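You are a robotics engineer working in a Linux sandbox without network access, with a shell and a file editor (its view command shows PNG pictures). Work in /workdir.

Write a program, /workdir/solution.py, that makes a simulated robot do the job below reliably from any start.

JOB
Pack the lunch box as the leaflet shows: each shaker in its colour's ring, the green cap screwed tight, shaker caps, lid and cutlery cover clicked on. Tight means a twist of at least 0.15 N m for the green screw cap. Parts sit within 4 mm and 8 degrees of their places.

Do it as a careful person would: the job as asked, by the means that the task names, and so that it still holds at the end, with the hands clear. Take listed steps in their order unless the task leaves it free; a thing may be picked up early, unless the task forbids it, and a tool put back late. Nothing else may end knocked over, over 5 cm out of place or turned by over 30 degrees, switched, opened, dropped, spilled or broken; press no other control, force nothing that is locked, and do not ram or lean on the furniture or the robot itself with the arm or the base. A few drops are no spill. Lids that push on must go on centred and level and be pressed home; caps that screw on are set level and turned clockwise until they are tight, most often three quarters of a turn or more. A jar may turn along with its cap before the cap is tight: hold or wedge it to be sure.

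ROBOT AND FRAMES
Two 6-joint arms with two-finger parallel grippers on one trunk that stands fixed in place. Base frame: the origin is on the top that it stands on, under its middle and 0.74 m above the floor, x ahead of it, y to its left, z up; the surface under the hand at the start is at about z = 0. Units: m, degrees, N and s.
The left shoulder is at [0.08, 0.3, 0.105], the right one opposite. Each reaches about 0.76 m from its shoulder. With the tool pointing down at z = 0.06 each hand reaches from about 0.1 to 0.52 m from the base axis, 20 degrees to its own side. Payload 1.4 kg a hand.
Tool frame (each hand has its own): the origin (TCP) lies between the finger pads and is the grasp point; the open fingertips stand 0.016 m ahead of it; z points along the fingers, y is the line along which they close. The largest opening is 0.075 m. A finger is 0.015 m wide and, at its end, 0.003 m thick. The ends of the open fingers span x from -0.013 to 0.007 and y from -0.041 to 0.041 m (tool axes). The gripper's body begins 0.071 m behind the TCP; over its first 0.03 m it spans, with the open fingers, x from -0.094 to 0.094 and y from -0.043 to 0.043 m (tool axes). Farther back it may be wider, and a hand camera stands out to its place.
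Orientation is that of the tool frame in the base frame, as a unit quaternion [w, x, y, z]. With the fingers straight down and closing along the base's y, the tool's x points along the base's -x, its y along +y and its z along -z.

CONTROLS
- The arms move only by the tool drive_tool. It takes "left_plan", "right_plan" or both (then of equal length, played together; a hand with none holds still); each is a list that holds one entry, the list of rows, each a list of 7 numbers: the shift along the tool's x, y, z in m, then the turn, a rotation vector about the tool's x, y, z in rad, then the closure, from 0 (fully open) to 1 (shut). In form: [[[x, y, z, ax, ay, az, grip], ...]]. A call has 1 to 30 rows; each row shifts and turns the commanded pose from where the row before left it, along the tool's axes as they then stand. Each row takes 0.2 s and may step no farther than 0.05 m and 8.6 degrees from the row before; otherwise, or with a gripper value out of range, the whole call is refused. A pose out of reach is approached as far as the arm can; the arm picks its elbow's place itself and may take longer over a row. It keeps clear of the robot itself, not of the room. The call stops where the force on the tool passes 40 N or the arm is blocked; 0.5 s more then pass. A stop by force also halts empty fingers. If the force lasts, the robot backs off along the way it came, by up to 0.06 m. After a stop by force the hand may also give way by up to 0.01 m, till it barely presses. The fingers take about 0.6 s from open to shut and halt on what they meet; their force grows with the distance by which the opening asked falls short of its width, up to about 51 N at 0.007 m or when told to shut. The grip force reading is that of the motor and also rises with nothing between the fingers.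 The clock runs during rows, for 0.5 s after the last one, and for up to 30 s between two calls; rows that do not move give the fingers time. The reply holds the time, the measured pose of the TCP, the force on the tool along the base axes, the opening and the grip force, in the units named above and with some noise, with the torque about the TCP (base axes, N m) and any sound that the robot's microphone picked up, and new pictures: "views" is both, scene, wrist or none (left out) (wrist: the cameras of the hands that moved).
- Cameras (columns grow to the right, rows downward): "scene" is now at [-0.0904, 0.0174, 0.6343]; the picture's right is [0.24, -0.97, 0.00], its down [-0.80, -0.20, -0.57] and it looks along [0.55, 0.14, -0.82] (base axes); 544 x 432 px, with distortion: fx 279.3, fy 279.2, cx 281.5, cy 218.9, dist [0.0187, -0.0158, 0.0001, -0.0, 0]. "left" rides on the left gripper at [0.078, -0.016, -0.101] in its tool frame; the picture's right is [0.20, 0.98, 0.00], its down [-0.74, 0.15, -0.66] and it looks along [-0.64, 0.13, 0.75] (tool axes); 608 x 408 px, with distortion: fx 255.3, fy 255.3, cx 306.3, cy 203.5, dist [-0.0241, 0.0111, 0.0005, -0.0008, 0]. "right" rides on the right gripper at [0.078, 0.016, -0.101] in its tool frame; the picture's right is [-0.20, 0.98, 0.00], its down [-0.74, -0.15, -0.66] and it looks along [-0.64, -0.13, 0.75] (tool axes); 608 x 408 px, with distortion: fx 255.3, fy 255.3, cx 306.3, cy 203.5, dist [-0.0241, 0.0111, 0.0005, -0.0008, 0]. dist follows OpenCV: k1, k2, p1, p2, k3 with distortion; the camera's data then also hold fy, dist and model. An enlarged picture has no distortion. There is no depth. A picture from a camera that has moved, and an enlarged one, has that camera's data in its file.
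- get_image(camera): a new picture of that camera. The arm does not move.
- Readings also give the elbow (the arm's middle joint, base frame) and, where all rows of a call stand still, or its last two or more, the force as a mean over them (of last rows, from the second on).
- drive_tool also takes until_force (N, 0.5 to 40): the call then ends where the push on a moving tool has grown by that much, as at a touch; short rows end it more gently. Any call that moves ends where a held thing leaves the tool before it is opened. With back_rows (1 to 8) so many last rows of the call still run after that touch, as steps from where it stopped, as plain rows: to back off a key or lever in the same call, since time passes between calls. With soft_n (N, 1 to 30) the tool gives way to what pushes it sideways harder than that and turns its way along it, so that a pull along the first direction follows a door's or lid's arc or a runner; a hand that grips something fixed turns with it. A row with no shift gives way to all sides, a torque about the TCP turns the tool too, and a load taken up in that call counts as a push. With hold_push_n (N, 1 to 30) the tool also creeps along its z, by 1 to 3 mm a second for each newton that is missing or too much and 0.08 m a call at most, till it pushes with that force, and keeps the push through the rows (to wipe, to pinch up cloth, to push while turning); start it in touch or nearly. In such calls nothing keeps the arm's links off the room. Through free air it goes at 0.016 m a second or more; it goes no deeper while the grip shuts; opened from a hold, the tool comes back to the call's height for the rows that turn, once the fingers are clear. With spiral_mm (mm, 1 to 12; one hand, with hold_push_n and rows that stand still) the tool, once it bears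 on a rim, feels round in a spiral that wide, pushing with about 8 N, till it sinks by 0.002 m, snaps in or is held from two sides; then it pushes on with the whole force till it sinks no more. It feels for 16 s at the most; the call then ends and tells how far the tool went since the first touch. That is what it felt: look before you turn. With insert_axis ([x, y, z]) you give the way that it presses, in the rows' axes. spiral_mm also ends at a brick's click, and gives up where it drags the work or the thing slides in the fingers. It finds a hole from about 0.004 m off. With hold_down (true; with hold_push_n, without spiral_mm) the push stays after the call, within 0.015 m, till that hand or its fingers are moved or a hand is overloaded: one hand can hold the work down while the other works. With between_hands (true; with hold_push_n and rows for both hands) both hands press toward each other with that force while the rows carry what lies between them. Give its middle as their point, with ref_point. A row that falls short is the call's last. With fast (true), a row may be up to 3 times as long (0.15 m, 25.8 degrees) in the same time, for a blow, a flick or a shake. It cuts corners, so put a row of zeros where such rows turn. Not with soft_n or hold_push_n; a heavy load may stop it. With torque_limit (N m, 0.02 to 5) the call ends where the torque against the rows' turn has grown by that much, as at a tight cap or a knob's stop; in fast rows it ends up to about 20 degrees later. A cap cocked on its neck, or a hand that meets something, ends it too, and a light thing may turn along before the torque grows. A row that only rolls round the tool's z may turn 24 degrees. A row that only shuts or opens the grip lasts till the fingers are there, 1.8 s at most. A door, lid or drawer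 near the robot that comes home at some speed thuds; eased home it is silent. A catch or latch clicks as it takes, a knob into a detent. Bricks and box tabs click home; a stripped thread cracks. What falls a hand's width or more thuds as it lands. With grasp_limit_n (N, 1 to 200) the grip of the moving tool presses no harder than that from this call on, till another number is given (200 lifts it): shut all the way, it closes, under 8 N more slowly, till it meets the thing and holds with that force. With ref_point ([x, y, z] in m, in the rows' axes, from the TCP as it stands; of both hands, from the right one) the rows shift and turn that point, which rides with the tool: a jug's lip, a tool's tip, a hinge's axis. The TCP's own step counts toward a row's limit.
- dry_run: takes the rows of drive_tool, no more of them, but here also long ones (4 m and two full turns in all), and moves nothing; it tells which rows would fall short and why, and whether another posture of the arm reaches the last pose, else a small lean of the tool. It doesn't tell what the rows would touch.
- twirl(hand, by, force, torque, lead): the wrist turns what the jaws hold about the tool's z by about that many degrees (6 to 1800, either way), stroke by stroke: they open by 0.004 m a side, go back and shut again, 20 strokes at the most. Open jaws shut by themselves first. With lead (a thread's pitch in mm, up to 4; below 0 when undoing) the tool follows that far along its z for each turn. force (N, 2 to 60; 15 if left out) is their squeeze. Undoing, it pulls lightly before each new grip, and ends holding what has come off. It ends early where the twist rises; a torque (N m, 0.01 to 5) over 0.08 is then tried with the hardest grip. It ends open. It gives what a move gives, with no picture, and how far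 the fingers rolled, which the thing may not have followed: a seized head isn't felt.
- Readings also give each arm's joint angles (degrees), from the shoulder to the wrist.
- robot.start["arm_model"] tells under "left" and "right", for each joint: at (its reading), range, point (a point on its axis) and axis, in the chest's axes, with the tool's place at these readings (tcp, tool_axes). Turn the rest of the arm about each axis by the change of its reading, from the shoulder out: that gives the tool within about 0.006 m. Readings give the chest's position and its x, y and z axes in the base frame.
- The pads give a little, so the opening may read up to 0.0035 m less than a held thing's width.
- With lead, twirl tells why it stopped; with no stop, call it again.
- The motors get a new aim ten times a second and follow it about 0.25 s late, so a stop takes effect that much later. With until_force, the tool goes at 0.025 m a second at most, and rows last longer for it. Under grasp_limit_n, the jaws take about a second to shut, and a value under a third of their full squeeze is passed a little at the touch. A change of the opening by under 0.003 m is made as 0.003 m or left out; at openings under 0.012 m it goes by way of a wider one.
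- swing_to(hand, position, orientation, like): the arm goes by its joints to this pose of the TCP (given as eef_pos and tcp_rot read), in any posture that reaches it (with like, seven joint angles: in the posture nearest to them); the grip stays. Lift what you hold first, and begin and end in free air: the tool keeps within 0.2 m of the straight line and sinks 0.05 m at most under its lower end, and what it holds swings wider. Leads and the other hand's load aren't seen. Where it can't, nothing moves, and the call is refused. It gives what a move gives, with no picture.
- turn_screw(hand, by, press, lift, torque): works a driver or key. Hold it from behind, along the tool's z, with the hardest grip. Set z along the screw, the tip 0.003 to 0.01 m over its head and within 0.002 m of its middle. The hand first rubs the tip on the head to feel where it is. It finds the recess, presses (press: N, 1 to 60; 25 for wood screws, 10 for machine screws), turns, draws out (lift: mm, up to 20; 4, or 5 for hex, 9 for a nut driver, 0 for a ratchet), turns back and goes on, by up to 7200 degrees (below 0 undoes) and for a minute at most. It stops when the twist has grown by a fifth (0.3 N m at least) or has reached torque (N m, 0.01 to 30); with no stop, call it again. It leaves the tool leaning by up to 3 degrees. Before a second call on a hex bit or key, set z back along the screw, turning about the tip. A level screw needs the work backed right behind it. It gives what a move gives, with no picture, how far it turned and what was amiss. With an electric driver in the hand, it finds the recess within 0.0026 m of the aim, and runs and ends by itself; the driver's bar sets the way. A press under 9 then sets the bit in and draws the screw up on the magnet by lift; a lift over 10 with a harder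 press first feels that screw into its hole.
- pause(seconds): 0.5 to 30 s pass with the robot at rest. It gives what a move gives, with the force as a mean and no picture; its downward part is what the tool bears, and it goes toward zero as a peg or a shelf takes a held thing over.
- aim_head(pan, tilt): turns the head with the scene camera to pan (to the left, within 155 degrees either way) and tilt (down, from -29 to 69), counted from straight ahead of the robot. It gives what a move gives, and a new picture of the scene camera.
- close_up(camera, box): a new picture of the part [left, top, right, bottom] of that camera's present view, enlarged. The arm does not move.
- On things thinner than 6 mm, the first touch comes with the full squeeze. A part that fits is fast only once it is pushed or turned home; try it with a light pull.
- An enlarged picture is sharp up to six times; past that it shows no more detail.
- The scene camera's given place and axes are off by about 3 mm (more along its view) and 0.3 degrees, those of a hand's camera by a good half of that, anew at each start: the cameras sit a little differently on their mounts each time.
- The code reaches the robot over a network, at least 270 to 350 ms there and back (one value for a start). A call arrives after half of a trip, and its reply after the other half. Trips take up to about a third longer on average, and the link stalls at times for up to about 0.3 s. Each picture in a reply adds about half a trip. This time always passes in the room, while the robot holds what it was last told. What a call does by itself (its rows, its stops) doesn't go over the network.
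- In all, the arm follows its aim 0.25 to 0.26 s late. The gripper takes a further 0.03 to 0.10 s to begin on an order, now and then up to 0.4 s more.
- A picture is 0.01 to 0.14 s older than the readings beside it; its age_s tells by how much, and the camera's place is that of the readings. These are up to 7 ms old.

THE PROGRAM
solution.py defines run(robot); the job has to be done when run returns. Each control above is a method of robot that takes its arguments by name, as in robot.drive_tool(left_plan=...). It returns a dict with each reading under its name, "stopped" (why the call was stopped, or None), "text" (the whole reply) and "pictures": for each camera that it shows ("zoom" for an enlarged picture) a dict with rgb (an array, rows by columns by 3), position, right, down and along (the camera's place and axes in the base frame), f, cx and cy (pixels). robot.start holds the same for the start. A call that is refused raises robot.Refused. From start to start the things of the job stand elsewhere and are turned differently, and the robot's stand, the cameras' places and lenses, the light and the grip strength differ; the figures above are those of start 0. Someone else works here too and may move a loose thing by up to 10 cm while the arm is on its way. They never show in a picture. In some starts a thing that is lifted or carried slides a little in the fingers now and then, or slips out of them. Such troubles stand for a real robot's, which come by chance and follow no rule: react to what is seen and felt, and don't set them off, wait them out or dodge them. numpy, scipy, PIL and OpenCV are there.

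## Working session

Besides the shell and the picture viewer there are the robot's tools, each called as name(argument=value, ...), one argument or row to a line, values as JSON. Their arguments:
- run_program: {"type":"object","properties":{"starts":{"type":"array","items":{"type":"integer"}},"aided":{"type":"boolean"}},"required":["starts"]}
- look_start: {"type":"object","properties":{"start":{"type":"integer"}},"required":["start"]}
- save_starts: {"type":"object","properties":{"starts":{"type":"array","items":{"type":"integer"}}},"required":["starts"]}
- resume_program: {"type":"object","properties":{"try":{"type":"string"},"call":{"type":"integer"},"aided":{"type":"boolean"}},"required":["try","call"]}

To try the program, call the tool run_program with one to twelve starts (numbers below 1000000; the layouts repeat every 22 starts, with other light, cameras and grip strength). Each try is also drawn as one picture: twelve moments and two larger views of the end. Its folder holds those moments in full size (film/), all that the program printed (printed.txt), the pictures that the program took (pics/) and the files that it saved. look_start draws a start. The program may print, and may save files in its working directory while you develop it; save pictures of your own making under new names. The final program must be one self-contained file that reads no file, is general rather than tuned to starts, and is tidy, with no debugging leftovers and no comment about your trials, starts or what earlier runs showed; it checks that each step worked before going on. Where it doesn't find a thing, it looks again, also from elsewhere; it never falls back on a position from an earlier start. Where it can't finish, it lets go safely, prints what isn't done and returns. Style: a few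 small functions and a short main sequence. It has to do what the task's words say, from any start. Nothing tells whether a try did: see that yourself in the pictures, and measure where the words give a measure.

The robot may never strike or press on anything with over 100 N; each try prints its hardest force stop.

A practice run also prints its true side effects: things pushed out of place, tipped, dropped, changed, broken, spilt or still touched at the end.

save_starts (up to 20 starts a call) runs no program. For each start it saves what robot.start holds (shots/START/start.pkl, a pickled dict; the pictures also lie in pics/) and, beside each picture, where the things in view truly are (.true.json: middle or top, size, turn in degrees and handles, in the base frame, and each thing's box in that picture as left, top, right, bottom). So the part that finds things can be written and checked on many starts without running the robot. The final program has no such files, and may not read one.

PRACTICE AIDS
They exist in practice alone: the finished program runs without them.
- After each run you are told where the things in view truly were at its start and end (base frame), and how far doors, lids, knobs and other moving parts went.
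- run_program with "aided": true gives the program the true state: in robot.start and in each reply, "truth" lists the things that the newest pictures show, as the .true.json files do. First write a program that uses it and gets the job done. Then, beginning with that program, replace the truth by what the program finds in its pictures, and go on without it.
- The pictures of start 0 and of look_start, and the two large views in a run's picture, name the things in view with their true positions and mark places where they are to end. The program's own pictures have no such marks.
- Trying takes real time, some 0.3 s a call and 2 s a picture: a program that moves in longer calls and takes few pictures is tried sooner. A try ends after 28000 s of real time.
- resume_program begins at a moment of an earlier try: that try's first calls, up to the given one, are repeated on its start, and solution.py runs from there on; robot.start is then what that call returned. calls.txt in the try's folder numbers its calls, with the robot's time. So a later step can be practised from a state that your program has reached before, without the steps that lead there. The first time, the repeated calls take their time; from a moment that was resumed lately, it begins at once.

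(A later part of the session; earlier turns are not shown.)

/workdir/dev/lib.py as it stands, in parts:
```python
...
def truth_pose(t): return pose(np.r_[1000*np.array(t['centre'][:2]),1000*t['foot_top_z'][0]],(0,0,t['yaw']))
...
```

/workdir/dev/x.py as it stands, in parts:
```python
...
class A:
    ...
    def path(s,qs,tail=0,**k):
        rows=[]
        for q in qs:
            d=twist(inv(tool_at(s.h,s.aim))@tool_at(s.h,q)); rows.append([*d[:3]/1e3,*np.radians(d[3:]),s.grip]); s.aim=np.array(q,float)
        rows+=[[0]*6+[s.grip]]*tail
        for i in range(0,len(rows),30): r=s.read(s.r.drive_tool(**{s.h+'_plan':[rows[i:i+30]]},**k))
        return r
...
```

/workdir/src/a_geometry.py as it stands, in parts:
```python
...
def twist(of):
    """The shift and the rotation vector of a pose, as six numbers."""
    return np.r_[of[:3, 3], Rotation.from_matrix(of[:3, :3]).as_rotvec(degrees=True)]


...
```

```bash
cd /workdir; cat src/d_fit.py src/e_kin.py src/f_search.py
```

```text
# ---------------------------------------------------------------- pictures and outline fitting

TINT_AXES = np.float32([[1 / 3, 1 / 3, 1 / 3], [1, -1, 0], [0, -1, 1]])


def tints(rgb):
    """Log brightness, log red over green and log blue over green: light and exposure only add to these."""
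    return np.log(np.float32(rgb) + 6) @ TINT_AXES.T


class View:
    """A picture without distortion, with its camera's pose and what of the robot may hide things in it."""

    def __init__(self, picture):
        self.focal = np.array([picture['f'], picture.get('fy', picture['f'])])
        self.centre = np.array([picture['cx'], picture['cy']])
        self.lens = np.array([[self.focal[0], 0, self.centre[0]], [0, self.focal[1], self.centre[1]], [0, 0, 1]])
        self.rgb = picture['rgb']
        if picture.get('dist') is not None:
            self.rgb = cv2.undistort(self.rgb, self.lens, np.array(picture['dist'], float))
        self.size = np.array(self.rgb.shape[1::-1])
        self.tint = cv2.GaussianBlur(tints(self.rgb), (0, 0), 0.7)
        axes = Rotation.from_matrix(np.c_[picture['right'], picture['down'], picture['along']])
        self.pose = pose(1000 * np.array(picture['position']), axes.as_rotvec(degrees=True))
        self.screens, self._likeness = [], {}
        self.tint -= self._wood()

    def _wood(self):
        """The tint of the table: the commonest one near that of pale wood."""
        tint = self.tint[::6, ::6].reshape(-1, 3)
        wood = np.array([np.median(tint[:, 0]) + 0.3, 0.17, -0.31])
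        for within in (0.13, 0.09, 0.06):
            near = tint[(norm(tint[:, 1:] - wood[1:], axis=1) < within) & (tint[:, 0] > wood[0] - 1)]
            if len(near) > 60:
                wood = np.median(near, 0)
        return wood

    def likeness(self, colour):
        """A picture of how well each pixel matches a colour, from 0 to 100."""
        if colour not in self._likeness:
            tint, spread = np.float32(COLOURS[colour])
            off = cv2.transform(np.square((self.tint - tint) / spread), np.ones((1, 3)))
            self._likeness[colour] = np.int16(100 / (1 + (off / 6) ** 3))
        return self._likeness[colour]

    def shows(self, colour, points):
        """How well the picture matches a colour at rows of points, from 0 to 1; -1 outside the picture."""
        local = cv2.transform(np.float32(points), self.lens @ inv(self.pose)[:3])
        depth = np.maximum(local[..., 2], 1e-3)
        found = cv2.remap(self.likeness(colour), local[..., 0] / depth, local[..., 1] / depth, cv2.INTER_NEAREST, borderValue=-100)
        return found / np.float32(100)

    @property
    def eye(self):
        return self.pose[:3, 3]

    def pixels(self, points):
        local = carried(inv(self.pose), points)
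        return local[..., :2] / np.maximum(local[..., 2:], 1e-3) * self.focal + self.centre

    def rays(self, pixels):
        flat = (np.asarray(pixels, float) - self.centre) / self.focal
        rays = np.concatenate([flat, np.ones_like(flat[..., :1])], -1) @ self.pose[:3, :3].T
        return rays / norm(rays, axis=-1, keepdims=True)

    def at_height(self, pixels, z):
        rays = self.rays(pixels)
        return self.eye + rays * (z - self.eye[2]) / np.minimum(rays[..., 2:], -1e-3)

    def inside(self, pixels, margin=4):
        return ((pixels > margin) & (pixels < self.size - 1 - margin)).all(-1)

    def sample(self, pixels):
        pixels = np.float32(pixels)
        return cv2.remap(self.tint, pixels[..., 0], pixels[..., 1], cv2.INTER_LINEAR, borderMode=cv2.BORDER_REPLICATE)


class Outline:
    """The points on a body's edges that a view should show, and the change of colour expected across each."""

    def __init__(self, view, solids, at, others=(), most=500):
        self.view = view
        points, along = self._edge_points(solids, at, most)
        pixels = view.pixels(carried(at, points))
        across = (view.pixels(carried(at, points + 0.1 * along)) - pixels)[:, ::-1] * (1, -1)
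        across /= norm(across, axis=1, keepdims=True) + 1e-9
        depth = norm(carried(at, points) - view.eye, axis=1)
        gap = np.maximum(1.5, 0.4 * view.focal[0] / depth)[:, None]
        rays = view.rays(np.r_[pixels - gap * across, pixels, pixels + gap * across])
        traced = cast([(solids, at), *others, *view.screens], view.eye, rays)
        reach, colour, normal = (np.array(np.split(part, 3)) for part in traced)
        reach = np.minimum(reach, 1e4)
        seam = (colour[0] == colour[2]) & ((normal[0] * normal[2]).sum(1) > 0.95) & (abs(reach[0] - reach[2]) < 4)
        keep = (reach[1] > depth - 0.5) & ~seam & (colour != 'robot').all(0)
        self.points, self.across = points[keep], across[keep]
        self.change = np.array([np.subtract(COLOURS[b][0], COLOURS[a][0]) for a, b in colour[::2, keep].T]).reshape(-1, 3)
        self.change[:, 0] = np.sign(self.change[:, 0]) * np.maximum(abs(self.change[:, 0]) - 0.7, 0) / 2
        self.coloured = norm(self.change, axis=1) > 0.1

    def _edge_points(self, solids, at, most):
        view, eye = self.view, carried(inv(at), self.view.eye)
        start, end, first, second = np.concatenate([solid.edges for solid in solids]).transpose(1, 0, 2)
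        horizon = ((start - eye) * first).sum(1) * ((start - eye) * second).sum(1) < 0
        keep = horizon | ((first * second).sum(1) < 0.8)
        start, way = start[keep], (end - start)[keep]
        length = np.r_[0, norm(way, axis=1).cumsum()]
        mark = np.linspace(0, length[-1], 8 * most + 2)[1:-1]
        edge = np.searchsorted(length, mark) - 1
        along = way[edge] / norm(way[edge], axis=1, keepdims=True)
        points = start[edge] + along * (mark - length[edge])[:, None]
        shown = np.flatnonzero(view.inside(view.pixels(carried(at, points))))
        apart = 2.5 * norm(eye) / view.focal[0] / (mark[1] - mark[0])
        shown = shown[::int(max(len(shown) / most, apart, 0.5) + 0.5)]
        return points[shown], along[shown]

    def search(self, at, span):
        """Looks across each edge point. Gives the offsets (pixels) and strengths of the likely edges there."""
        self.origin = self.view.pixels(carried(at, self.points))
        pitch = max(1.0, span / 16)
        steps = np.arange(-np.ceil(span / pitch) - 4, np.ceil(span / pitch) + 5) * pitch
        line = self.origin[:, None] + steps[:, None] * self.across[:, None]
        side = self.across[:, None, ::-1] * (1.2, -1.2)
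        profile = (self.view.sample(line) + self.view.sample(line + side) + self.view.sample(line - side)) / 3
        slope = norm(profile[:, 4:-2] - profile[:, 2:-4], axis=2)
        before, peak, after = slope[:, :-2], slope[:, 1:-1], slope[:, 2:]
        offset = steps[4:-4] + pitch * np.clip((after - before) / (2 * (2 * peak - before - after) + 1e-6), -0.5, 0.5)
        strength = ((peak >= before) & (peak > after)) * peak ** 2 / (peak ** 2 + 0.07 ** 2)
        step = (profile[:, 6:-2] + profile[:, 7:-1] - profile[:, 2:-6] - profile[:, 1:-7]) / 2
        match = np.einsum('psc,pc->ps', step, self.change) / ((self.change ** 2).sum(1, keepdims=True) + 1e-6)
        return offset, strength * np.where(self.coloured[:, None], np.clip(2.5 * match - 0.2, 0.03, 1), 0.5)

    def misses(self, at):
        """How far each point lies across its edge from where the search began, and how that goes with the pose."""
        tried = [at] + [at @ pose(d[:3], d[3:]) for d in 0.01 * np.eye(6)]
        across = ((self.view.pixels([carried(t, self.points) for t in tried]) - self.origin) * self.across).sum(2)
        return across[0], (across[1:] - across[0]).T / 0.01


class Fit:
    """Fits a body's pose to its edges in some views.

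    `loose` says how far the body may have shifted and turned from the guess, about the pose `pivot` if one is
    given, and `span` how far to look for edges. `score` is the share of colour edges that the pictures bear out,
    `doubt` what is left uncertain."""

    def __init__(self, views, solids, guess, loose, span, others=(), pivot=None, most=500):
        self.guess, self.pose = guess, guess
        self.score, self.count, self.doubt = 0.0, 0, np.maximum(loose, 1e-3)
        lever = np.eye(4) if pivot is None else inv(pivot) @ guess
        seen = np.array([twist(lever @ pose(d[:3], d[3:]) @ inv(lever)) for d in 0.01 * np.eye(6)]) / 0.01 / self.doubt
        self.prior = seen @ seen.T
        for wide in (span, span / 2.5, span / 8):
            self.outlines = [Outline(view, solids, self.pose, others, most) for view in views]
            self.outlines = [outline for outline in self.outlines if len(outline.points) > 5]
            if not self.outlines:
                return
            scales = [self._scale(outline) for outline in self.outlines]
            found = [outline.search(self.pose, max(wide * s, 4)) for outline, s in zip(self.outlines, scales)]
            for window in wide * np.array([0.6, 0.4, 0.28, 0.2]):
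                self._step(found, [max(window * s, 0.9) for s in scales], wide == span)
        self._rate(found, scales)

    def _scale(self, outline):
        """Pixels to the millimetre."""
        return outline.view.focal[0] / np.median(norm(carried(self.pose, outline.points) - outline.view.eye, axis=1))

    def _step(self, found, windows, coarse):
        weight = self.prior
        pull = -weight @ twist(inv(self.guess) @ self.pose)
        for outline, (offset, strength), window in zip(self.outlines, found, windows):
            now, slope = outline.misses(self.pose)
            miss = offset - now[:, None]
            belief = strength * np.exp(-0.5 * (miss / window) ** 2)
            belief *= np.where(outline.coloured, 1, 0.3 if coarse else 1)[:, None] / (belief.sum(1, keepdims=True) + 0.15)
            trust = 0.25 / min(window, 2.5) ** 2
            weight = weight + trust * slope.T @ (slope * belief.sum(1, keepdims=True))
            pull = pull + trust * slope.T @ (belief * miss).sum(1)
        step = np.linalg.solve(weight, pull)
        self.pose, self.doubt = self.pose @ pose(step[:3], step[3:]), np.sqrt(np.diag(inv(weight)))

    def _rate(self, found, scales):
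        borne, coloured = [], []
        for outline, (offset, strength), scale in zip(self.outlines, found, scales):
            close = abs(offset - outline.misses(self.pose)[0][:, None]) < max(1.3, 0.7 * scale)
            borne.append(np.minimum((strength * close).max(1) / 0.4, 1))
            coloured.append(outline.coloured)
        borne, coloured = np.concatenate(borne), np.concatenate(coloured)
        self.count = len(borne)
        self.score = np.average(borne, weights=np.where(coloured, 1, 0.15))
# ---------------------------------------------------------------- kinematics

SIDE = {'left': 1, 'right': -1}
LOWEST = np.array([-148, -88, 2, -88, 2, -118])
HIGHEST = np.array([173, 118, 175, 88, 178, 118])
DOWN = turn(y=180)
UPPER_ARM, FOREARM, WRIST_DROP, TOOL = 264.0, (245.0, 60.0), 74.0, (44.0, 0.0, 166.3)


def foot(hand):
    """Where an arm's first axis stands, at the height of the shoulder."""
    return np.array([60.0, 300.0 * SIDE[hand], 105.0])


def links(hand, joints):
    """The poses of shoulder, elbow, wrist, hand and tool."""
    side = SIDE[hand]
    shoulder = pose(foot(hand), (0, 0, -side * joints[0])) @ pose((20, 0, 0), (0, joints[1], 0))
    elbow = shoulder @ pose((0, 0, UPPER_ARM), (0, joints[2] - 90, 0))
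    wrist = elbow @ pose((FOREARM[0], 0, FOREARM[1]), (0, joints[3] - 90, 0))
    palm = wrist @ pose((0, 0, -WRIST_DROP), (side * (joints[4] - 90), 0, 0)) @ turn(z=side * joints[5]) @ DOWN
    return shoulder, elbow, wrist, palm, palm @ pose(TOOL)


def tool_at(hand, joints):
    return links(hand, joints)[-1]


def joints_for(hand, tool):
    """The joint angles for a tool pose; beyond the arm's length the elbow comes out below its range."""
    side = SIDE[hand]
    palm = carried(tool, np.negative(TOOL)) - foot(hand)
    yaw = heading(palm)
    axes = turn(z=-yaw) @ tool @ DOWN
    pitch, sway, roll = heading(axes[2::-2, 2]), -np.degrees(np.arcsin(axes[1, 2])), heading(axes[1, 1::-1])
    out = norm(palm[:2]) - 20 + WRIST_DROP * np.sin(np.radians(pitch))
    up = palm[2] + WRIST_DROP * np.cos(np.radians(pitch))
    upper, fore, span = UPPER_ARM, norm(FOREARM), np.hypot(out, up)
    shoulder = np.degrees(np.arctan2(out, up) - np.arccos(np.clip((upper ** 2 + span ** 2 - fore ** 2) / (2 * upper * span), -1, 1)))
    elbow = np.degrees(np.arccos(np.clip((span ** 2 - upper ** 2 - fore ** 2) / (2 * upper * fore), -1, 1))) + heading(FOREARM)
    if span >= upper + fore:
        elbow = upper + fore - span
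    return np.array([-side * yaw, shoulder, elbow, pitch + 180 - shoulder - elbow, 90 + side * sway, side * roll])


def burden(joints):
    """The torque of the arm's own weight at each joint, in N m."""
    upper, fore, pitch = np.radians(np.cumsum(joints[1:4]) - (0, 90, 180))
    wrist = -1.6 * np.sin(pitch)
    elbow = wrist + 4.9 * np.cos(fore) + 1.45 * np.sin(fore)
    return np.array([0, elbow + 8.1 * np.sin(upper), elbow, wrist, 0.63 * np.cos(np.radians(joints[4])) * np.cos(pitch), 0])


def finger(side):
    """A finger's cross-sections from tip to root, its inner face at y = 0."""
    return [block(7 - back, thick, z, z, (7 + back) / 2, side * thick / 2)[::2]
            for z, back, thick in ((16, -5, 2.5), (-16, -37, 7.5), (-54, -75, 24), (-72, -96, 24))]


FINGERS = {side: [Solid('robot', np.vstack(finger(side)[:2])), Solid('robot', np.vstack(finger(side)[1:]))] for side in (-1, 1)}
PALM = [Solid('robot', block(106, 92, -95, -70, -43)), Solid('robot', drum(30, -200, -95, -44))]
LIMBS = [[Solid('robot', block(80, 80, -40, 304))], [Solid('robot', block(325, 76, -38, 98, 122))],
         [Solid('robot', block(130, 80, -105, 35, 30))]]
STAND = [*(Solid('robot', points) for y in (-300, 300) for points in (drum(42, 0, 140, 60, y), block(72, 202, 0, 6, 60, y))),
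         Solid('robot', drum(55, 0, 20)), Solid('robot', np.r_[drum(28, 0, 1), drum(28, 480, 481, -125)])]


def hand_points(hand, opening):
    """Points all over a hand, and how far to keep things from each."""
    points = []
    for z in (16, 11, 5, -1, -8, -16, -28, -40, -54):
        back, thick = z - 21, np.interp(z, (-54, -16, 16), (24, 7.5, 2.5))
        for x in np.linspace(7, back, 2 + int((7 - back) / (6.5 if z > -20 else 14))):
            points += [(x, side * (opening / 2 + thick), z, max(-z / 12, 0)) for side in (-1, 1)]
    points += [(x, y * max(40, opening / 2 + 20), -72, 12) for x in (-90, -44, 3) for y in (-1, 0, 1)]
    points = np.array([*points, (89, -16 * SIDE[hand], -116, 26), (40, -8 * SIDE[hand], -122, 14), (-44, 0, -130, 38)])
    return points[:, :3], points[:, 3]
# ---------------------------------------------------------------- finding things

def within_reach(points):
    return (np.hypot(points[:, 0] - 60, abs(points[:, 1]) - 300) < 780) & (points[:, 0] > -130)


def rim_match(view, kind, places, z, gap, stride=1):
    """For places (x, y, heading): how well the picture has the kind's colours inside its outline and not outside."""
    angle = np.radians(places[:, 2])
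    spin, middle = np.complex64(np.exp(1j * angle))[:, None], np.complex64(places[:, :2] @ (1, 1j))[:, None]
    steps = []
    for colour, points, normals, spans in kind.rims:
        points, normals = (np.complex64(part[::stride] @ (1, 1j)) * spin for part in (points, normals))
        points += middle
        far_side = ((points - complex(*view.eye[:2])) * normals.conj()).real > 0
        heights = np.where(far_side, *np.float32(z + spans[::stride, ::-1].T))
        probes = (points + way * normals for way in (-gap, gap))
        inner, outer = (view.shows(colour, cv2.merge([probe.real, probe.imag, heights])) for probe in probes)
        steps.append(np.where(np.minimum(inner, outer) < 0, 0.2, inner * (1 - 0.9 * outer)))
    return np.hstack(steps).mean(1)


def candidates(view, kind, z, around, radius, count):
    """The best few places of a kind in one picture, each as its match and its pose."""
    stride = max(1, int(0.6 * kind.step * view.focal[0] / norm(view.eye - np.r_[around[:2], 0])))
    coloured = cv2.dilate(view.likeness(kind.rims[0][0])[::stride, ::stride], np.ones((5, 5))) > 50
    spots = view.at_height(np.argwhere(coloured)[:, ::-1] * stride, z + kind.rims[0][3].mean())
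    spots[:, :2] = (spots[:, :2] / kind.step).round() * kind.step
    near = (norm(spots[:, :2] - around[:2], axis=1) < radius + kind.radius) & within_reach(spots)
    spots = np.unique(spots[near].round(2), axis=0)
    if len(spots):
        ways = spots - view.eye
        spots = spots[cast(view.screens, view.eye, ways / norm(ways, axis=1, keepdims=True))[0] > norm(ways, axis=1)]
    if not len(spots):
        return []
    middle = kind.rims[0][1].mean(0)
    headings = np.arange(0, max(kind.period, 1), np.degrees(1.4 * kind.step / norm(kind.rims[0][1] - middle, axis=1).max()))
    offsets = np.array([np.r_[-turn(z=angle)[:2, :2] @ middle, angle] for angle in headings])
    places = (spots[:, None] * (1, 1, 0) + offsets).reshape(-1, 3)
    for stride, kept in ((4, 1500), (1, 300)):
        batches = np.array_split(places, len(places) // 20000 + 1)
        match = np.concatenate([rim_match(view, kind, batch, z, kind.step, stride) for batch in batches])
        best = np.argsort(-match)[:kept]
        places, match = places[best], match[best]
    found = []
    for value, (x, y, angle) in zip(match, places):
        if value > 0.25 and len(found) < count and all(norm(at[:2, 3] - (x, y)) > 5 * kind.step for _, at in found):
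            found.append((value, pose((x, y, z), (0, 0, angle))))
    return found


def search(views, kind, z, around, radius, count=1, others=()):
    """The likely poses of a kind of thing at a height and near a point, the best first, each with its merit."""
    rough = [(value, at, view) for view in views for value, at in candidates(view, kind, z, around, radius, count + 2)]
    fitted = []
    for _, at, view in sorted(rough, key=lambda item: -item[0])[:3 * count + 4]:
        for guess in (at, at @ turn(z=180)) if kind is BOX else (at,):
            loose = (2 * kind.step, 2 * kind.step, 0, 0, 0, 6 if kind.period else 0)
            fit = Fit([view], kind.solids, guess, loose, 2 * kind.step, others, most=250)
            place = np.r_[fit.pose[:2, 3], heading(fit.pose[:, 0])]
            match = rim_match(view, kind, place[None], z, 1 + 0.4 * kind.step)[0]
            if norm(place[:2] - around[:2]) < radius:
                fitted.append((np.sqrt(match * fit.score), fit.pose))
    found = []
    for merit, at in sorted(fitted, key=lambda item: -item[0]):
        if all(norm(at[:2, 3] - other[:2, 3]) > 5 * kind.step for _, other in found):
            found.append((merit, at))
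    return found
```

```bash
cd /workdir; cat dev/lib.py dev/x.py dev/mont.py; cat tmp/s1.py
```

```text
import glob,os
os.environ.setdefault('OMP_NUM_THREADS','1'); os.environ.setdefault('OPENBLAS_NUM_THREADS','1')
for _f in sorted(glob.glob('/workdir/src/*.py')): exec(compile(open(_f).read(),_f,'exec'))
import pickle,time,json
from mont import mont,plot
np.set_printoptions(precision=2,suppress=True,linewidth=170)
def draw(view,items,s=2,crop=None):
    im=cv2.resize(view.rgb,None,fx=s,fy=s,interpolation=cv2.INTER_CUBIC); allp=[]
    for k,(solids,at) in enumerate(items):
        o=Outline(view,solids,at,[it for j,it in enumerate(items) if j!=k],most=900)
        for p,c in zip(view.pixels(carried(at,o.points)),o.coloured):
            cv2.circle(im,(int((p[0]*s+(s-1)/2)*16),int((p[1]*s+(s-1)/2)*16)),14,(255,0,255) if c else (255,255,0),-1,cv2.LINE_AA,4); allp.append(p*s)
    if crop and allp:
        lo=np.maximum(np.min(allp,0)-crop,0).astype(int); hi=(np.max(allp,0)+crop).astype(int); im=im[lo[1]:hi[1],lo[0]:hi[0]]
    return im
def truth_pose(t): return pose(np.r_[1000*np.array(t['centre'][:2]),1000*t['foot_top_z'][0]],(0,0,t['yaw']))
def reading(r,h):
    q=r[h+'_tcp_rot']; return pose(1000*np.array(r[h+'_eef_pos']),Rotation.from_quat([q[1],q[2],q[3],q[0]]).as_rotvec(degrees=True))
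def load_pic(f):
    p=json.load(open(f[:-4]+'.json')); p['rgb']=cv2.imread(f)[:,:,::-1].copy(); return p
def ortho(views,z=10,x=(-150,750),y=(-650,1000),s=2):
    X,Y=np.meshgrid(np.arange(x[1],x[0],-s),np.arange(y[1],y[0],-s),indexing='ij'); P=np.stack([X,Y,np.full(X.shape,z)],-1)
    out=np.zeros(X.shape+(3,),np.uint8); best=np.zeros(X.shape)
    for v in views:
        uv=v.pixels(P); w=np.minimum(uv,v.size-uv).min(-1); im=cv2.remap(v.rgb,*np.float32(uv).transpose(2,0,1),cv2.INTER_LINEAR)
        m=w>best; out[m]=im[m]; best[m]=w[m]
    return out
from lib import *
class Rec:
    def __init__(s,robot): s.r=robot; s.log=[]; s.Refused=robot.Refused; s.start=robot.start
    def __getattr__(s,n):
        def f(**k):
            r=getattr(s.r,n)(**k); s.log.append((n,k,{a:b for a,b in r.items() if a not in('pictures','truth')})); return r
        return f
    def note(s,*a): s.log.append(('note',a,{}))
    def save(s): pickle.dump(s.log,open('log.pkl','wb'))
class A:
    def __init__(s,robot,h): s.r=robot; s.h=h; s.grip=0; s.read(robot.start)
    def read(s,r):
        s.last=r; s.q=(np.delete(r[s.h+'_joint angles'],2)+joints_for(s.h,reading(r,s.h)))/2; return r
    def swing(s,q):
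        T=tool_at(s.h,q); x=Rotation.from_matrix(T[:3,:3]).as_quat(); s.aim=np.array(q,float)
        return s.read(s.r.swing_to(hand=s.h,position=list(T[:3,3]/1e3),orientation=[x[3],*x[:3]]))
    def path(s,qs,tail=0,**k):
        rows=[]
        for q in qs:
            d=twist(inv(tool_at(s.h,s.aim))@tool_at(s.h,q)); rows.append([*d[:3]/1e3,*np.radians(d[3:]),s.grip]); s.aim=np.array(q,float)
        rows+=[[0]*6+[s.grip]]*tail
        for i in range(0,len(rows),30): r=s.read(s.r.drive_tool(**{s.h+'_plan':[rows[i:i+30]]},**k))
        return r
    def move(s,q,n=1,**k):
        q=np.array(q,float)
        while True:
            qs=np.linspace(s.aim,q,n+1); d=np.array([twist(inv(tool_at(s.h,a))@tool_at(s.h,b)) for a,b in zip(qs,qs[1:])])
            if norm(d[:,:3],axis=1).max()<45 and norm(d[:,3:],axis=1).max()<8.3: return s.path(qs[1:],**k)
            n+=1
def zoom(robot,cam,v,P,z=6):
    u=v.pixels(np.array(P,float)); half=v.size/z/2; u=np.clip(u,half,v.size-half)
    return View(robot.close_up(camera=cam,box=[int(x) for x in np.r_[u-half,u+half]])['pictures']['zoom'])
import sys,cv2,numpy as np
def mont(ims,out,cols=3,scale=1.0,labels=None):
    ims=[cv2.imread(i)[:,:,::-1] if isinstance(i,str) else i for i in ims]
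    h=max(i.shape[0] for i in ims); w=max(i.shape[1] for i in ims)
    rows=(len(ims)+cols-1)//cols
    W=np.zeros((rows*h,cols*w,3),np.uint8)
    for k,i in enumerate(ims):
        i=np.ascontiguousarray(i).copy()
        if labels: cv2.putText(i,str(labels[k]),(4,16),0,0.55,(255,255,0),1,cv2.LINE_AA)
        W[k//cols*h:k//cols*h+i.shape[0],k%cols*w:k%cols*w+i.shape[1]]=i
    if scale!=1: W=cv2.resize(W,None,fx=scale,fy=scale,interpolation=cv2.INTER_AREA if scale<1 else cv2.INTER_CUBIC)
    cv2.imwrite(out,W[:,:,::-1])
if __name__=='__main__':
    import os
    f=sys.argv[3:]
    mont(f,'/workdir/tmp/a.png',int(sys.argv[1]),float(sys.argv[2]),[os.path.basename(x)[:-4] for x in f])
def plot(panels,out='/workdir/tmp/a.png',W=1400,H=130,xs=None):
    col=[(255,80,0),(0,0,255),(0,150,0),(150,0,150),(0,150,150),(0,0,0)]
    ims=[]
    for k,ser in enumerate(panels):
        im=np.full((H,W,3),255,np.uint8); lo=min(np.min(s) for s in ser); hi=max(np.max(s) for s in ser)+1e-9
        for s,c in zip(ser,col):
            x=np.linspace(60,W-5,len(s)) if xs is None else 60+(W-65)*(xs[k]-xs[k].min())/np.ptp(xs[k])
            pts=np.c_[x,H-5-(H-10)*(np.asarray(s)-lo)/(hi-lo)].astype(np.int32)
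            if xs is None: cv2.polylines(im,[pts],False,c,1,cv2.LINE_AA)
            else:
                for q in pts: cv2.circle(im,tuple(map(int,q)),2,c,-1)
        cv2.putText(im,'%.2f'%hi,(0,12),0,.45,(0,0,0));cv2.putText(im,'%.2f'%lo,(0,H-4),0,.45,(0,0,0)); im[-1]=0
        ims.append(im)
    cv2.imwrite(out,np.vstack(ims))
import sys; sys.path.insert(0,'/workdir/dev')
from lib import *
def tiles(st): return [View(load_pic(f)) for f in sorted(glob.glob('runs/008_start%d/pics/*zoom.png'%st))[:-1]]
K=[('leaflet',LEAFLET,0,1),('board',BOARD,0,1),('tray',TRAY,0,1),('dish',DISH,0,1),('lunch box',BOX,0,1),('lunch box lid',LID,0,1),('cutlery cover',COVER,0,1),('long divider',LONG_DIVIDER,6,1),('short divider',SHORT_DIVIDER,6,1),('travel fork',FORK,12,1),('travel spoon',SPOON,12,1),('ice pack',ICE_PACK,0,1),('frittata square',FRITTATA,0,2),('orange tomato',TOMATO,0,3),('dressing pot',POT,0,1),('salt shaker',SALT,0,1),('pepper shaker',PEPPER,0,1),('green screw cap',GREEN_CAP,0,1),('white shaker cap',WHITE_CAP,0,1),('black shaker cap',BLACK_CAP,0,1)]
out={k[0]:[] for k in K}; T={k[0]:0 for k in K}; R={}
for st in map(int,sys.argv[1:]):
    V=tiles(st); tr=json.load(open('runs/008_start%d/truth.json'%st)); R[st]=[]
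    for name,kind,z,n in K:
        t0=time.time(); F=search(V,kind,z,np.array([250,150]),900,n); T[name]+=time.time()-t0
        if name=='leaflet' and F:
            for v in V: v.screens=[(kind.solids,F[0][1])]
        R[st]+=[(kind,at) for m,at in F[:n]]
        tt=[truth_pose(t) for t in tr if t['name']==name]
        ok=lambda at:'?' if not tt else '' if any(norm(at[:2,3]-t[:2,3])<12 and (not kind.period or abs(wrapped(heading(at[:,0])-heading(t[:,0]),kind.period))<6) for t in tt) else '!'
        out[name].append('%s/%s'%('+'.join('%d%s'%(100*m,ok(at)) for m,at in F[:n]),'%d'%(100*F[n][0]) if len(F)>n else '-'))
    im=ortho(V,0,x=(-150,800),y=(-650,1000),s=3).copy()
    for kind,at in R[st]:
        p=carried(at,kind.points)[:,:2]; h=cv2.convexHull(np.int32(np.c_[(1000-p[:,1])/3,(800-p[:,0])/3])); cv2.polylines(im,[h],True,(255,0,255),1)
    R[st]=im
for k in out: print('%-17s %.2fs'%(k,T[k]/len(R)),' '.join(out[k]))
mont(list(R.values()),'tmp/a.png',3,1,list(R))
```

View /workdir/start0/pics/000_scene.png

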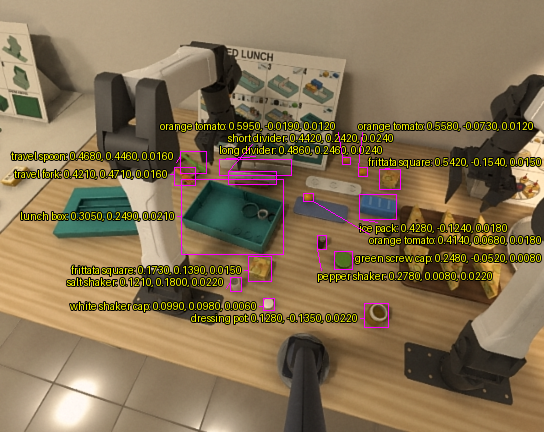

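```bash
cd /workdir; time python3 tmp/s1.py 1 2 3 5 6 7 9 12 13 14 16 18; ls runs; ls runs/008_start1/pics | head -40; cat runs/008_start1/truth.json | head -c 1500
```

```text
leaflet           0.21s 66?/40 70?/26 73?/15 76?/29 70?/34 66?/36 75?/14 75?/27 75?/32 61?/33 65?/26 72?/43
board             0.20s 42?/23 49?/29 53?/27 53?/23 47?/25 23?/21 44?/25 56?/42 58?/25 54?/30 43?/28 34?/30
tray              0.17s 76?/51 66?/38 88?/52 69?/41 68?/49 79?/45 67?/51 73?/43 70?/- 77?/47 70?/46 75?/48
dish              0.57s 64?/60 65?/60 62?/60 64?/53 64?/61 61?/60 69?/58 58?/53 65?/62 58?/55 66?/60 63?/56
lunch box         0.39s 75/58 72/52 63/48 79/54 66/58 86/62 78/50 73/57 66/51 60/50 71/50 82/69
lunch box lid     0.21s 87/62 80?/52 74/67 80/64 76/60 86/64 97/65 89?/60 67?/60 73/50 56?/54 82/60
cutlery cover     0.53s 94/50 92?/56 96/55 90/47 86?/57 91/55 97/57 95?/56 78?/52 86/64 88?/58 95/59
long divider      0.62s 62/55 77/66 71/58 76/64 76/67 67/62 78/65 69/66 73/65 74/66 75/66 77/67
short divider     0.44s 67/59 66!/64 67/65 67!/67 67!/65 65/63 67!/66 68!/57 66!/64 67!/65 69!/67 69/66
travel fork       0.17s 78/53 80/58 74/56 86/51 79/57 81/62 82/54 78/49 78/61 74/62 79!/58 81/56
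travel spoon      0.19s 76/48 76/39 66/48 81/54 69/40 80/24 76/44 68/42 79/60 74/46 77!/25 76/48
ice pack          0.14s 63/53 74/58 63/37 83/49 84/- 79/47 88/51 72/52 48/47 58/45 74/37 70/44
frittata square   0.24s 87+79/53 87+74/51 90+82/48 91+85/53 90+87/48 92+64/52 89+84/49 90+88/45 87+85!/42 89+70/50 87+75/47 85+82/51
orange tomato     0.19s 88+78!+77/48 94+86+81/62 92+89+85/39 98+92+91/39 87+85+75/33 93+88+80!/44 96+93+88/27 87+79+78/40 90+85+68!/27 85+76+73/48 81+80+77/32 98+93+87/34
dressing pot      0.20s 73/24 71/25 78/19 76/- 73/22 78/27 81/28 76/31 73/32 67/28 70/- 77/37
salt shaker       0.59s 66/32 84/38 80/41 88/41 72/52 73/39 79/41 84/40 84/38 76/40 31!/31 83/52
pepper shaker     0.29s 59/24 71/25 66/27 72/33 68/42 72/27 72/39 67/27 67/42 61/39 25!/25 71/26
green screw cap   0.09s 89/28 90/33 92/34 91/34 86/26 91/32 90/33 93/30 91/28 86/25 90/26 88/33
white shaker cap  0.52s 97/58 90/61 96/57 98/59 85/55 88/57 95/62 94/54 92/55 85/56 84/54 97/60
black shaker cap  0.25s 86?/42 79?/52 93/48 71?/49 69/42 87?/56 82/47 74?/43 71/52 88?/61 86/43 81/51
002_start1
003_start0
004_start0
005_start0
006_start0
007_start0
007_start4
007_start8
008_start1
008_start12
008_start13
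008_start14
008_start16
008_start18
008_start2
008_start3
008_start5
008_start6
008_start7
008_start9
009_start0
009_start4
009_start8
010_start8
011_start8
000_left.json
000_left.png
000_right.json
000_right.png
000_scene.json
000_scene.png
009_scene.json
009_scene.png
010_zoom.json
010_zoom.png
011_zoom.json
011_zoom.png
012_scene.json
012_scene.png
013_zoom.json
013_zoom.png
014_zoom.json
014_zoom.png
015_scene.json
015_scene.png
016_zoom.json
016_zoom.png
017_zoom.json
017_zoom.png
018_scene.json
018_scene.png
019_zoom.json
019_zoom.png
020_zoom.json
020_zoom.png
021_scene.json
021_scene.png
022_zoom.json
022_zoom.png
023_zoom.json
023_zoom.png
024_scene.json
024_scene.png
025_zoom.json
025_zoom.png
[{"name": "lunch box", "centre": [0.306, 0.266, 0.021], "size": [0.226, 0.146, 0.042], "yaw": -87.0, "tilt": 0, "foot_top_z": [0.0, 0.042]}, {"name": "long divider", "centre": [0.487, 0.261, 0.024], "size": [0.219, 0.003, 0.036], "yaw": -100.0, "tilt": 0, "foot_top_z": [0.006, 0.042]}, {"name": "short divider", "centre": [0.443, 0.268, 0.024], "size": [0.139, 0.003, 0.036], "yaw": -100.0, "tilt": 0, "foot_top_z": [0.006, 0.042]}, {"name": "ice pack", "centre": [0.302, -0.003, 0.018], "size": [0.092, 0.046, 0.036], "yaw": -110.0, "tilt": 0, "foot_top_z": [0.0, 0.036]}, {"name": "frittata square", "centre": [0.251, 0.101, 0.015], "size": [0.043, 0.043, 0.03], "yaw": 41.0, "tilt": 0, "foot_top_z": [0.0, 0.03]}, {"name": "frittata square", "centre": [0.355, -0.144, 0.015], "size": [0.043, 0.043, 0.03], "yaw": -114.0, "tilt": 0, "foot_top_z": [0.0, 0.03]}, {"name": "orange tomato", "centre": [0.418, 0.142, 0.012], "size": [0.024, 0.024, 0.024], "yaw": -32.0, "tilt": 0, "foot_top_z": [0.0, 0.024]}, {"name": "orange tomato", "centre": [0.484, 0.101, 0.018], "size": [0.024, 0.024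, 0.024], "yaw": -19.0, "tilt": 23, "foot_top_z": [0.002, 0.034]}, {"name": "orange tomato", "centre": [0.375, -0.027, 0.018], "size": [0.024, 0.024, 0.024], "yaw": -167.0, "tilt": 0, "foot_top_z": [0.006, 0.03]}, {"name": "dressing pot", "centre": [0.086, 0.125, 0.022], "size": [0.04, 0.04, 0.044], "yaw": 34.0, "tilt": 0, "foot_top_z": [0.0, 0.044]}, {"name": "salt shaker", "centre": [0.285, -0.127, 0.022], 
real	1m19.154s
user	1m18.764s
sys	0m0.368s
```

View /workdir/tmp/a.png

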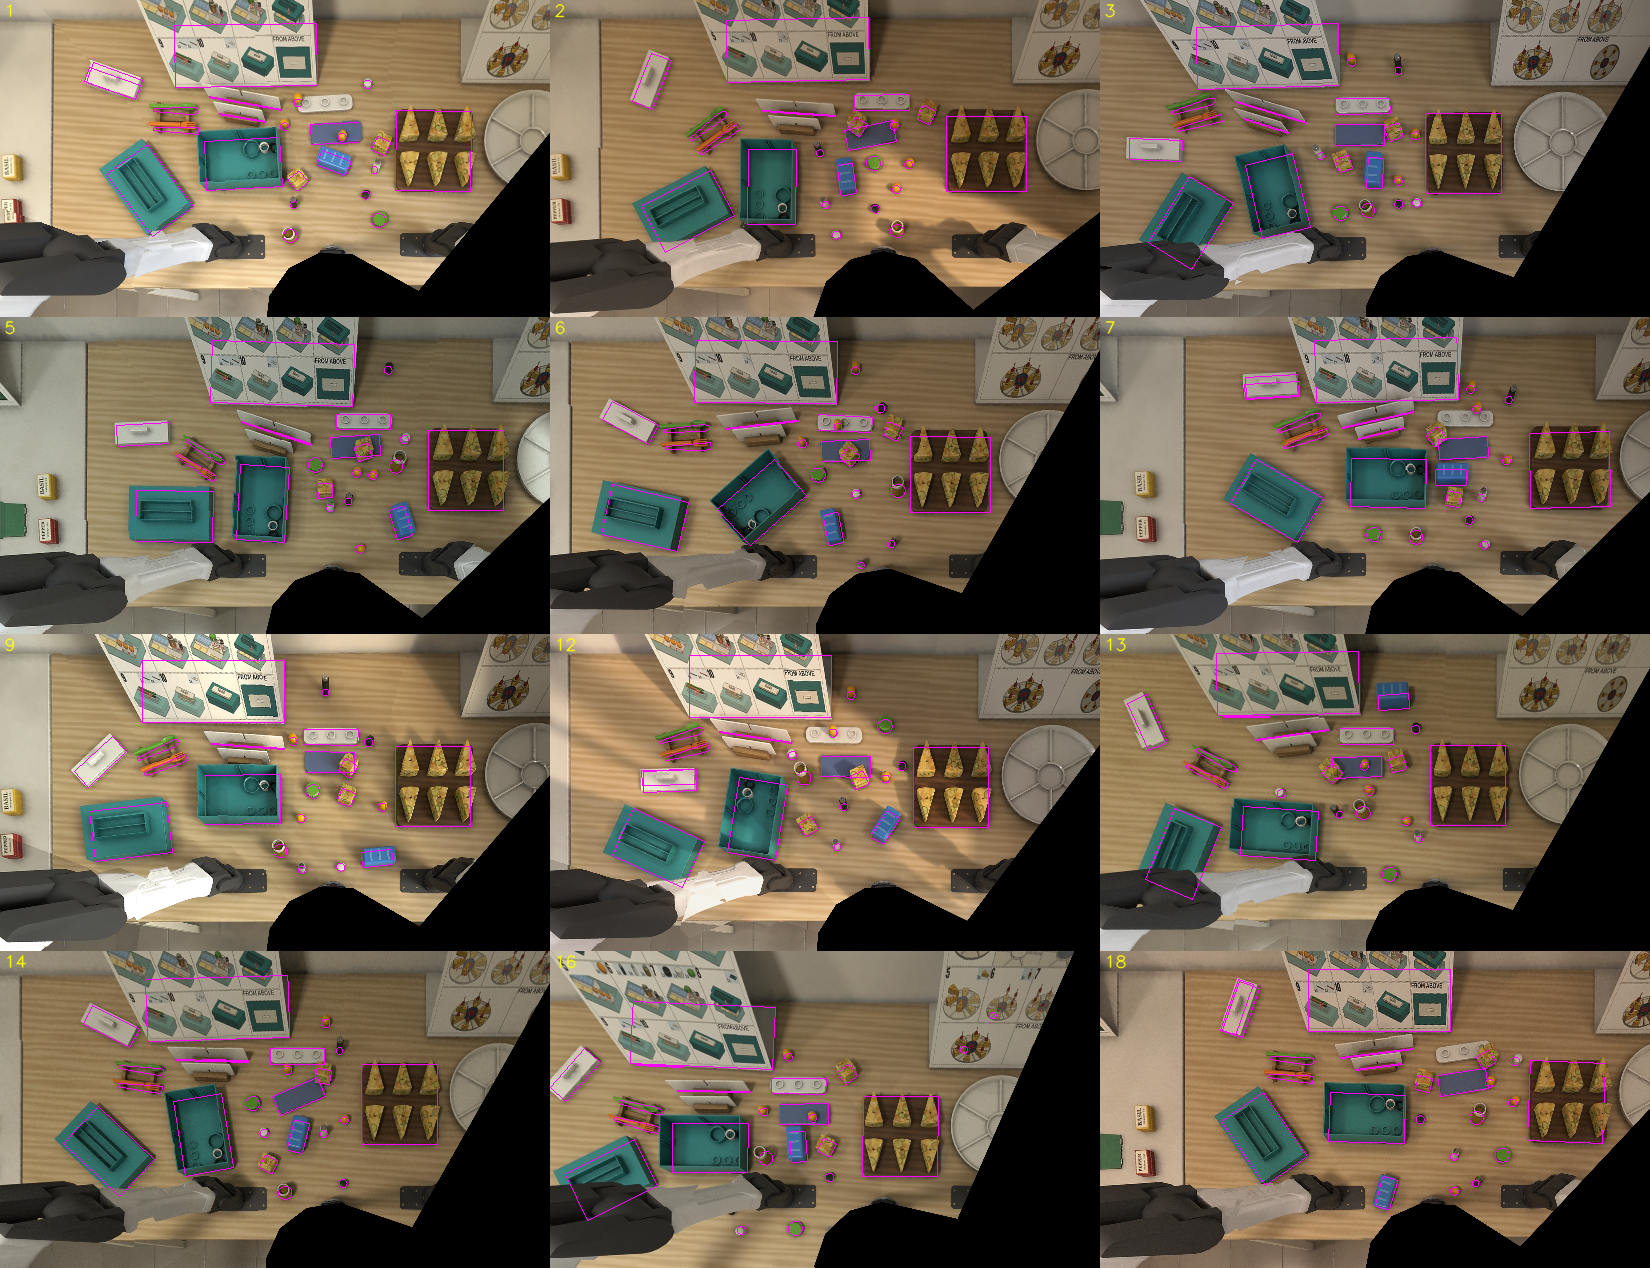

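```bash
cd /workdir; cat runs/005_start0/pics/$(ls runs/005_start0/pics | grep zoom.json | head -1); echo; ls runs/011_start8/pics | head; cat runs/011_start8/pics/000_left.json; echo; f=$(ls runs/009_start8/pics/*zoom.json | head -1); echo $f; cat $f; echo; ls runs/009_start8/pics | head -30; python3 - <<'E'
import sys; sys.path.insert(0,'/workdir/dev')
from lib import *
for st in range(20):
    tr={}
    for f in glob.glob('shots/%d/pics/*.true.json'%st):
        d=json.load(open(f)); 
        for t in (d if isinstance(d,list) else d.get('things',d.get('truth'))): tr[t['name']]=t
    s=''
    if 'long divider' in tr and 'short divider' in tr:
        L,S=(truth_pose(dict(tr[k],foot_top_z=[0])) for k in('long divider','short divider')); s+=str(twist(inv(L)@S)[[0,1,5]])
    if 'travel fork' in tr and 'travel spoon' in tr:
        L,S=(truth_pose(dict(tr[k],foot_top_z=[0])) for k in('travel fork','travel spoon')); s+=str(twist(inv(L)@S)[[0,1,5]])
    print(st,s)
E
```

```text
{"position": [-0.0947, 0.0304, 0.6346], "right": [0.4221, -0.9066, 0.0], "down": [-0.7429, -0.3458, -0.5732], "along": [0.5196, 0.2419, -0.8194], "f": 1669.4, "cx": 337.6, "cy": 264.5, "age_s": 0.108}
000_left.json
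000_left.png
000_right.json
000_right.png
000_scene.json
000_scene.png
003_scene.json
003_scene.png
005_zoom.json
005_zoom.png
{"position": [0.3206, 0.279, 0.2191], "right": [-0.2092, 0.9778, -0.0085], "down": [0.738, 0.1636, 0.6547], "along": [0.6416, 0.1308, -0.7558], "f": 255.3, "cx": 306.3, "cy": 203.5, "fy": 255.3, "dist": [-0.0241, 0.0111, 0.0005, -0.0008, 0], "model": "radial", "age_s": 0.121}
runs/009_start8/pics/022_zoom.json
{"position": [0.2716, 0.169, 0.1996], "right": [0.1163, 0.9836, -0.1382], "down": [0.1432, 0.1211, 0.9822], "along": [0.9829, -0.1341, -0.1267], "f": 889.0, "cx": 246.5, "cy": 110.1, "age_s": 0.123}
000_left.json
000_left.png
000_right.json
000_right.png
000_scene.json
000_scene.png
006_left.json
006_left.png
007_right.json
007_right.png
011_left.json
011_left.png
012_right.json
012_right.png
016_left.json
016_left.png
017_right.json
017_right.png
021_left.json
021_left.png
022_zoom.json
022_zoom.png
023_zoom.json
023_zoom.png
024_zoom.json
024_zoom.png
026_left.json
026_left.png
027_zoom.json
027_zoom.png
0 [  0.15 -44.18   0.  ][ 0.01 53.24  0.  ]
1 [  0.75 -44.55  -0.  ][ 0.07 53.01  0.  ]
2 [  0.08 -44.1   -0.  ][-0.39 52.2   0.  ]
3 [  0.14 -44.92   0.  ][-0.36 53.16  0.  ]
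4 [ -0.4  -44.28   0.  ][ 0.15 53.04  0.  ]
5 [ -0.34 -44.27  -0.  ][ 0.43 52.15  0.  ]
6 [  0.37 -44.28   0.  ][-0.22 53.08  0.  ]
7 [  0.07 -44.15   0.  ][ 0.18 53.49 -0.  ]
8 [ -0.54 -44.01  -0.  ][-0.23 52.61  0.  ]
9 [  0.08 -44.1   -0.  ][ 0.74 52.55  0.  ]
10 [  0.37 -44.28   0.  ][-0.45 52.24  0.  ]
11 [  0.15 -44.18   0.  ][-0.85 53.    0.  ]
12 [ -0.19 -43.57   0.  ][ 0.57 53.16  0.  ]
13 [  0.59 -44.4    0.  ][-0.87 52.77  0.  ]
14 [ -0.46 -44.04   0.  ][-0.44 53.46  0.  ]
15 [ -0.69 -44.1   -0.  ][-0.63 53.15  0.  ]
16 [  0. -44.   0.][-0.64 52.63 -0.  ]
17 [  0.14 -43.93   0.  ][ 0.18 52.04  0.  ]
18 [ -0.04 -43.42   0.  ][-0.63 53.15  0.  ]
19 [  0.08 -44.1   -0.  ][-0.44 53.46  0.  ]
```

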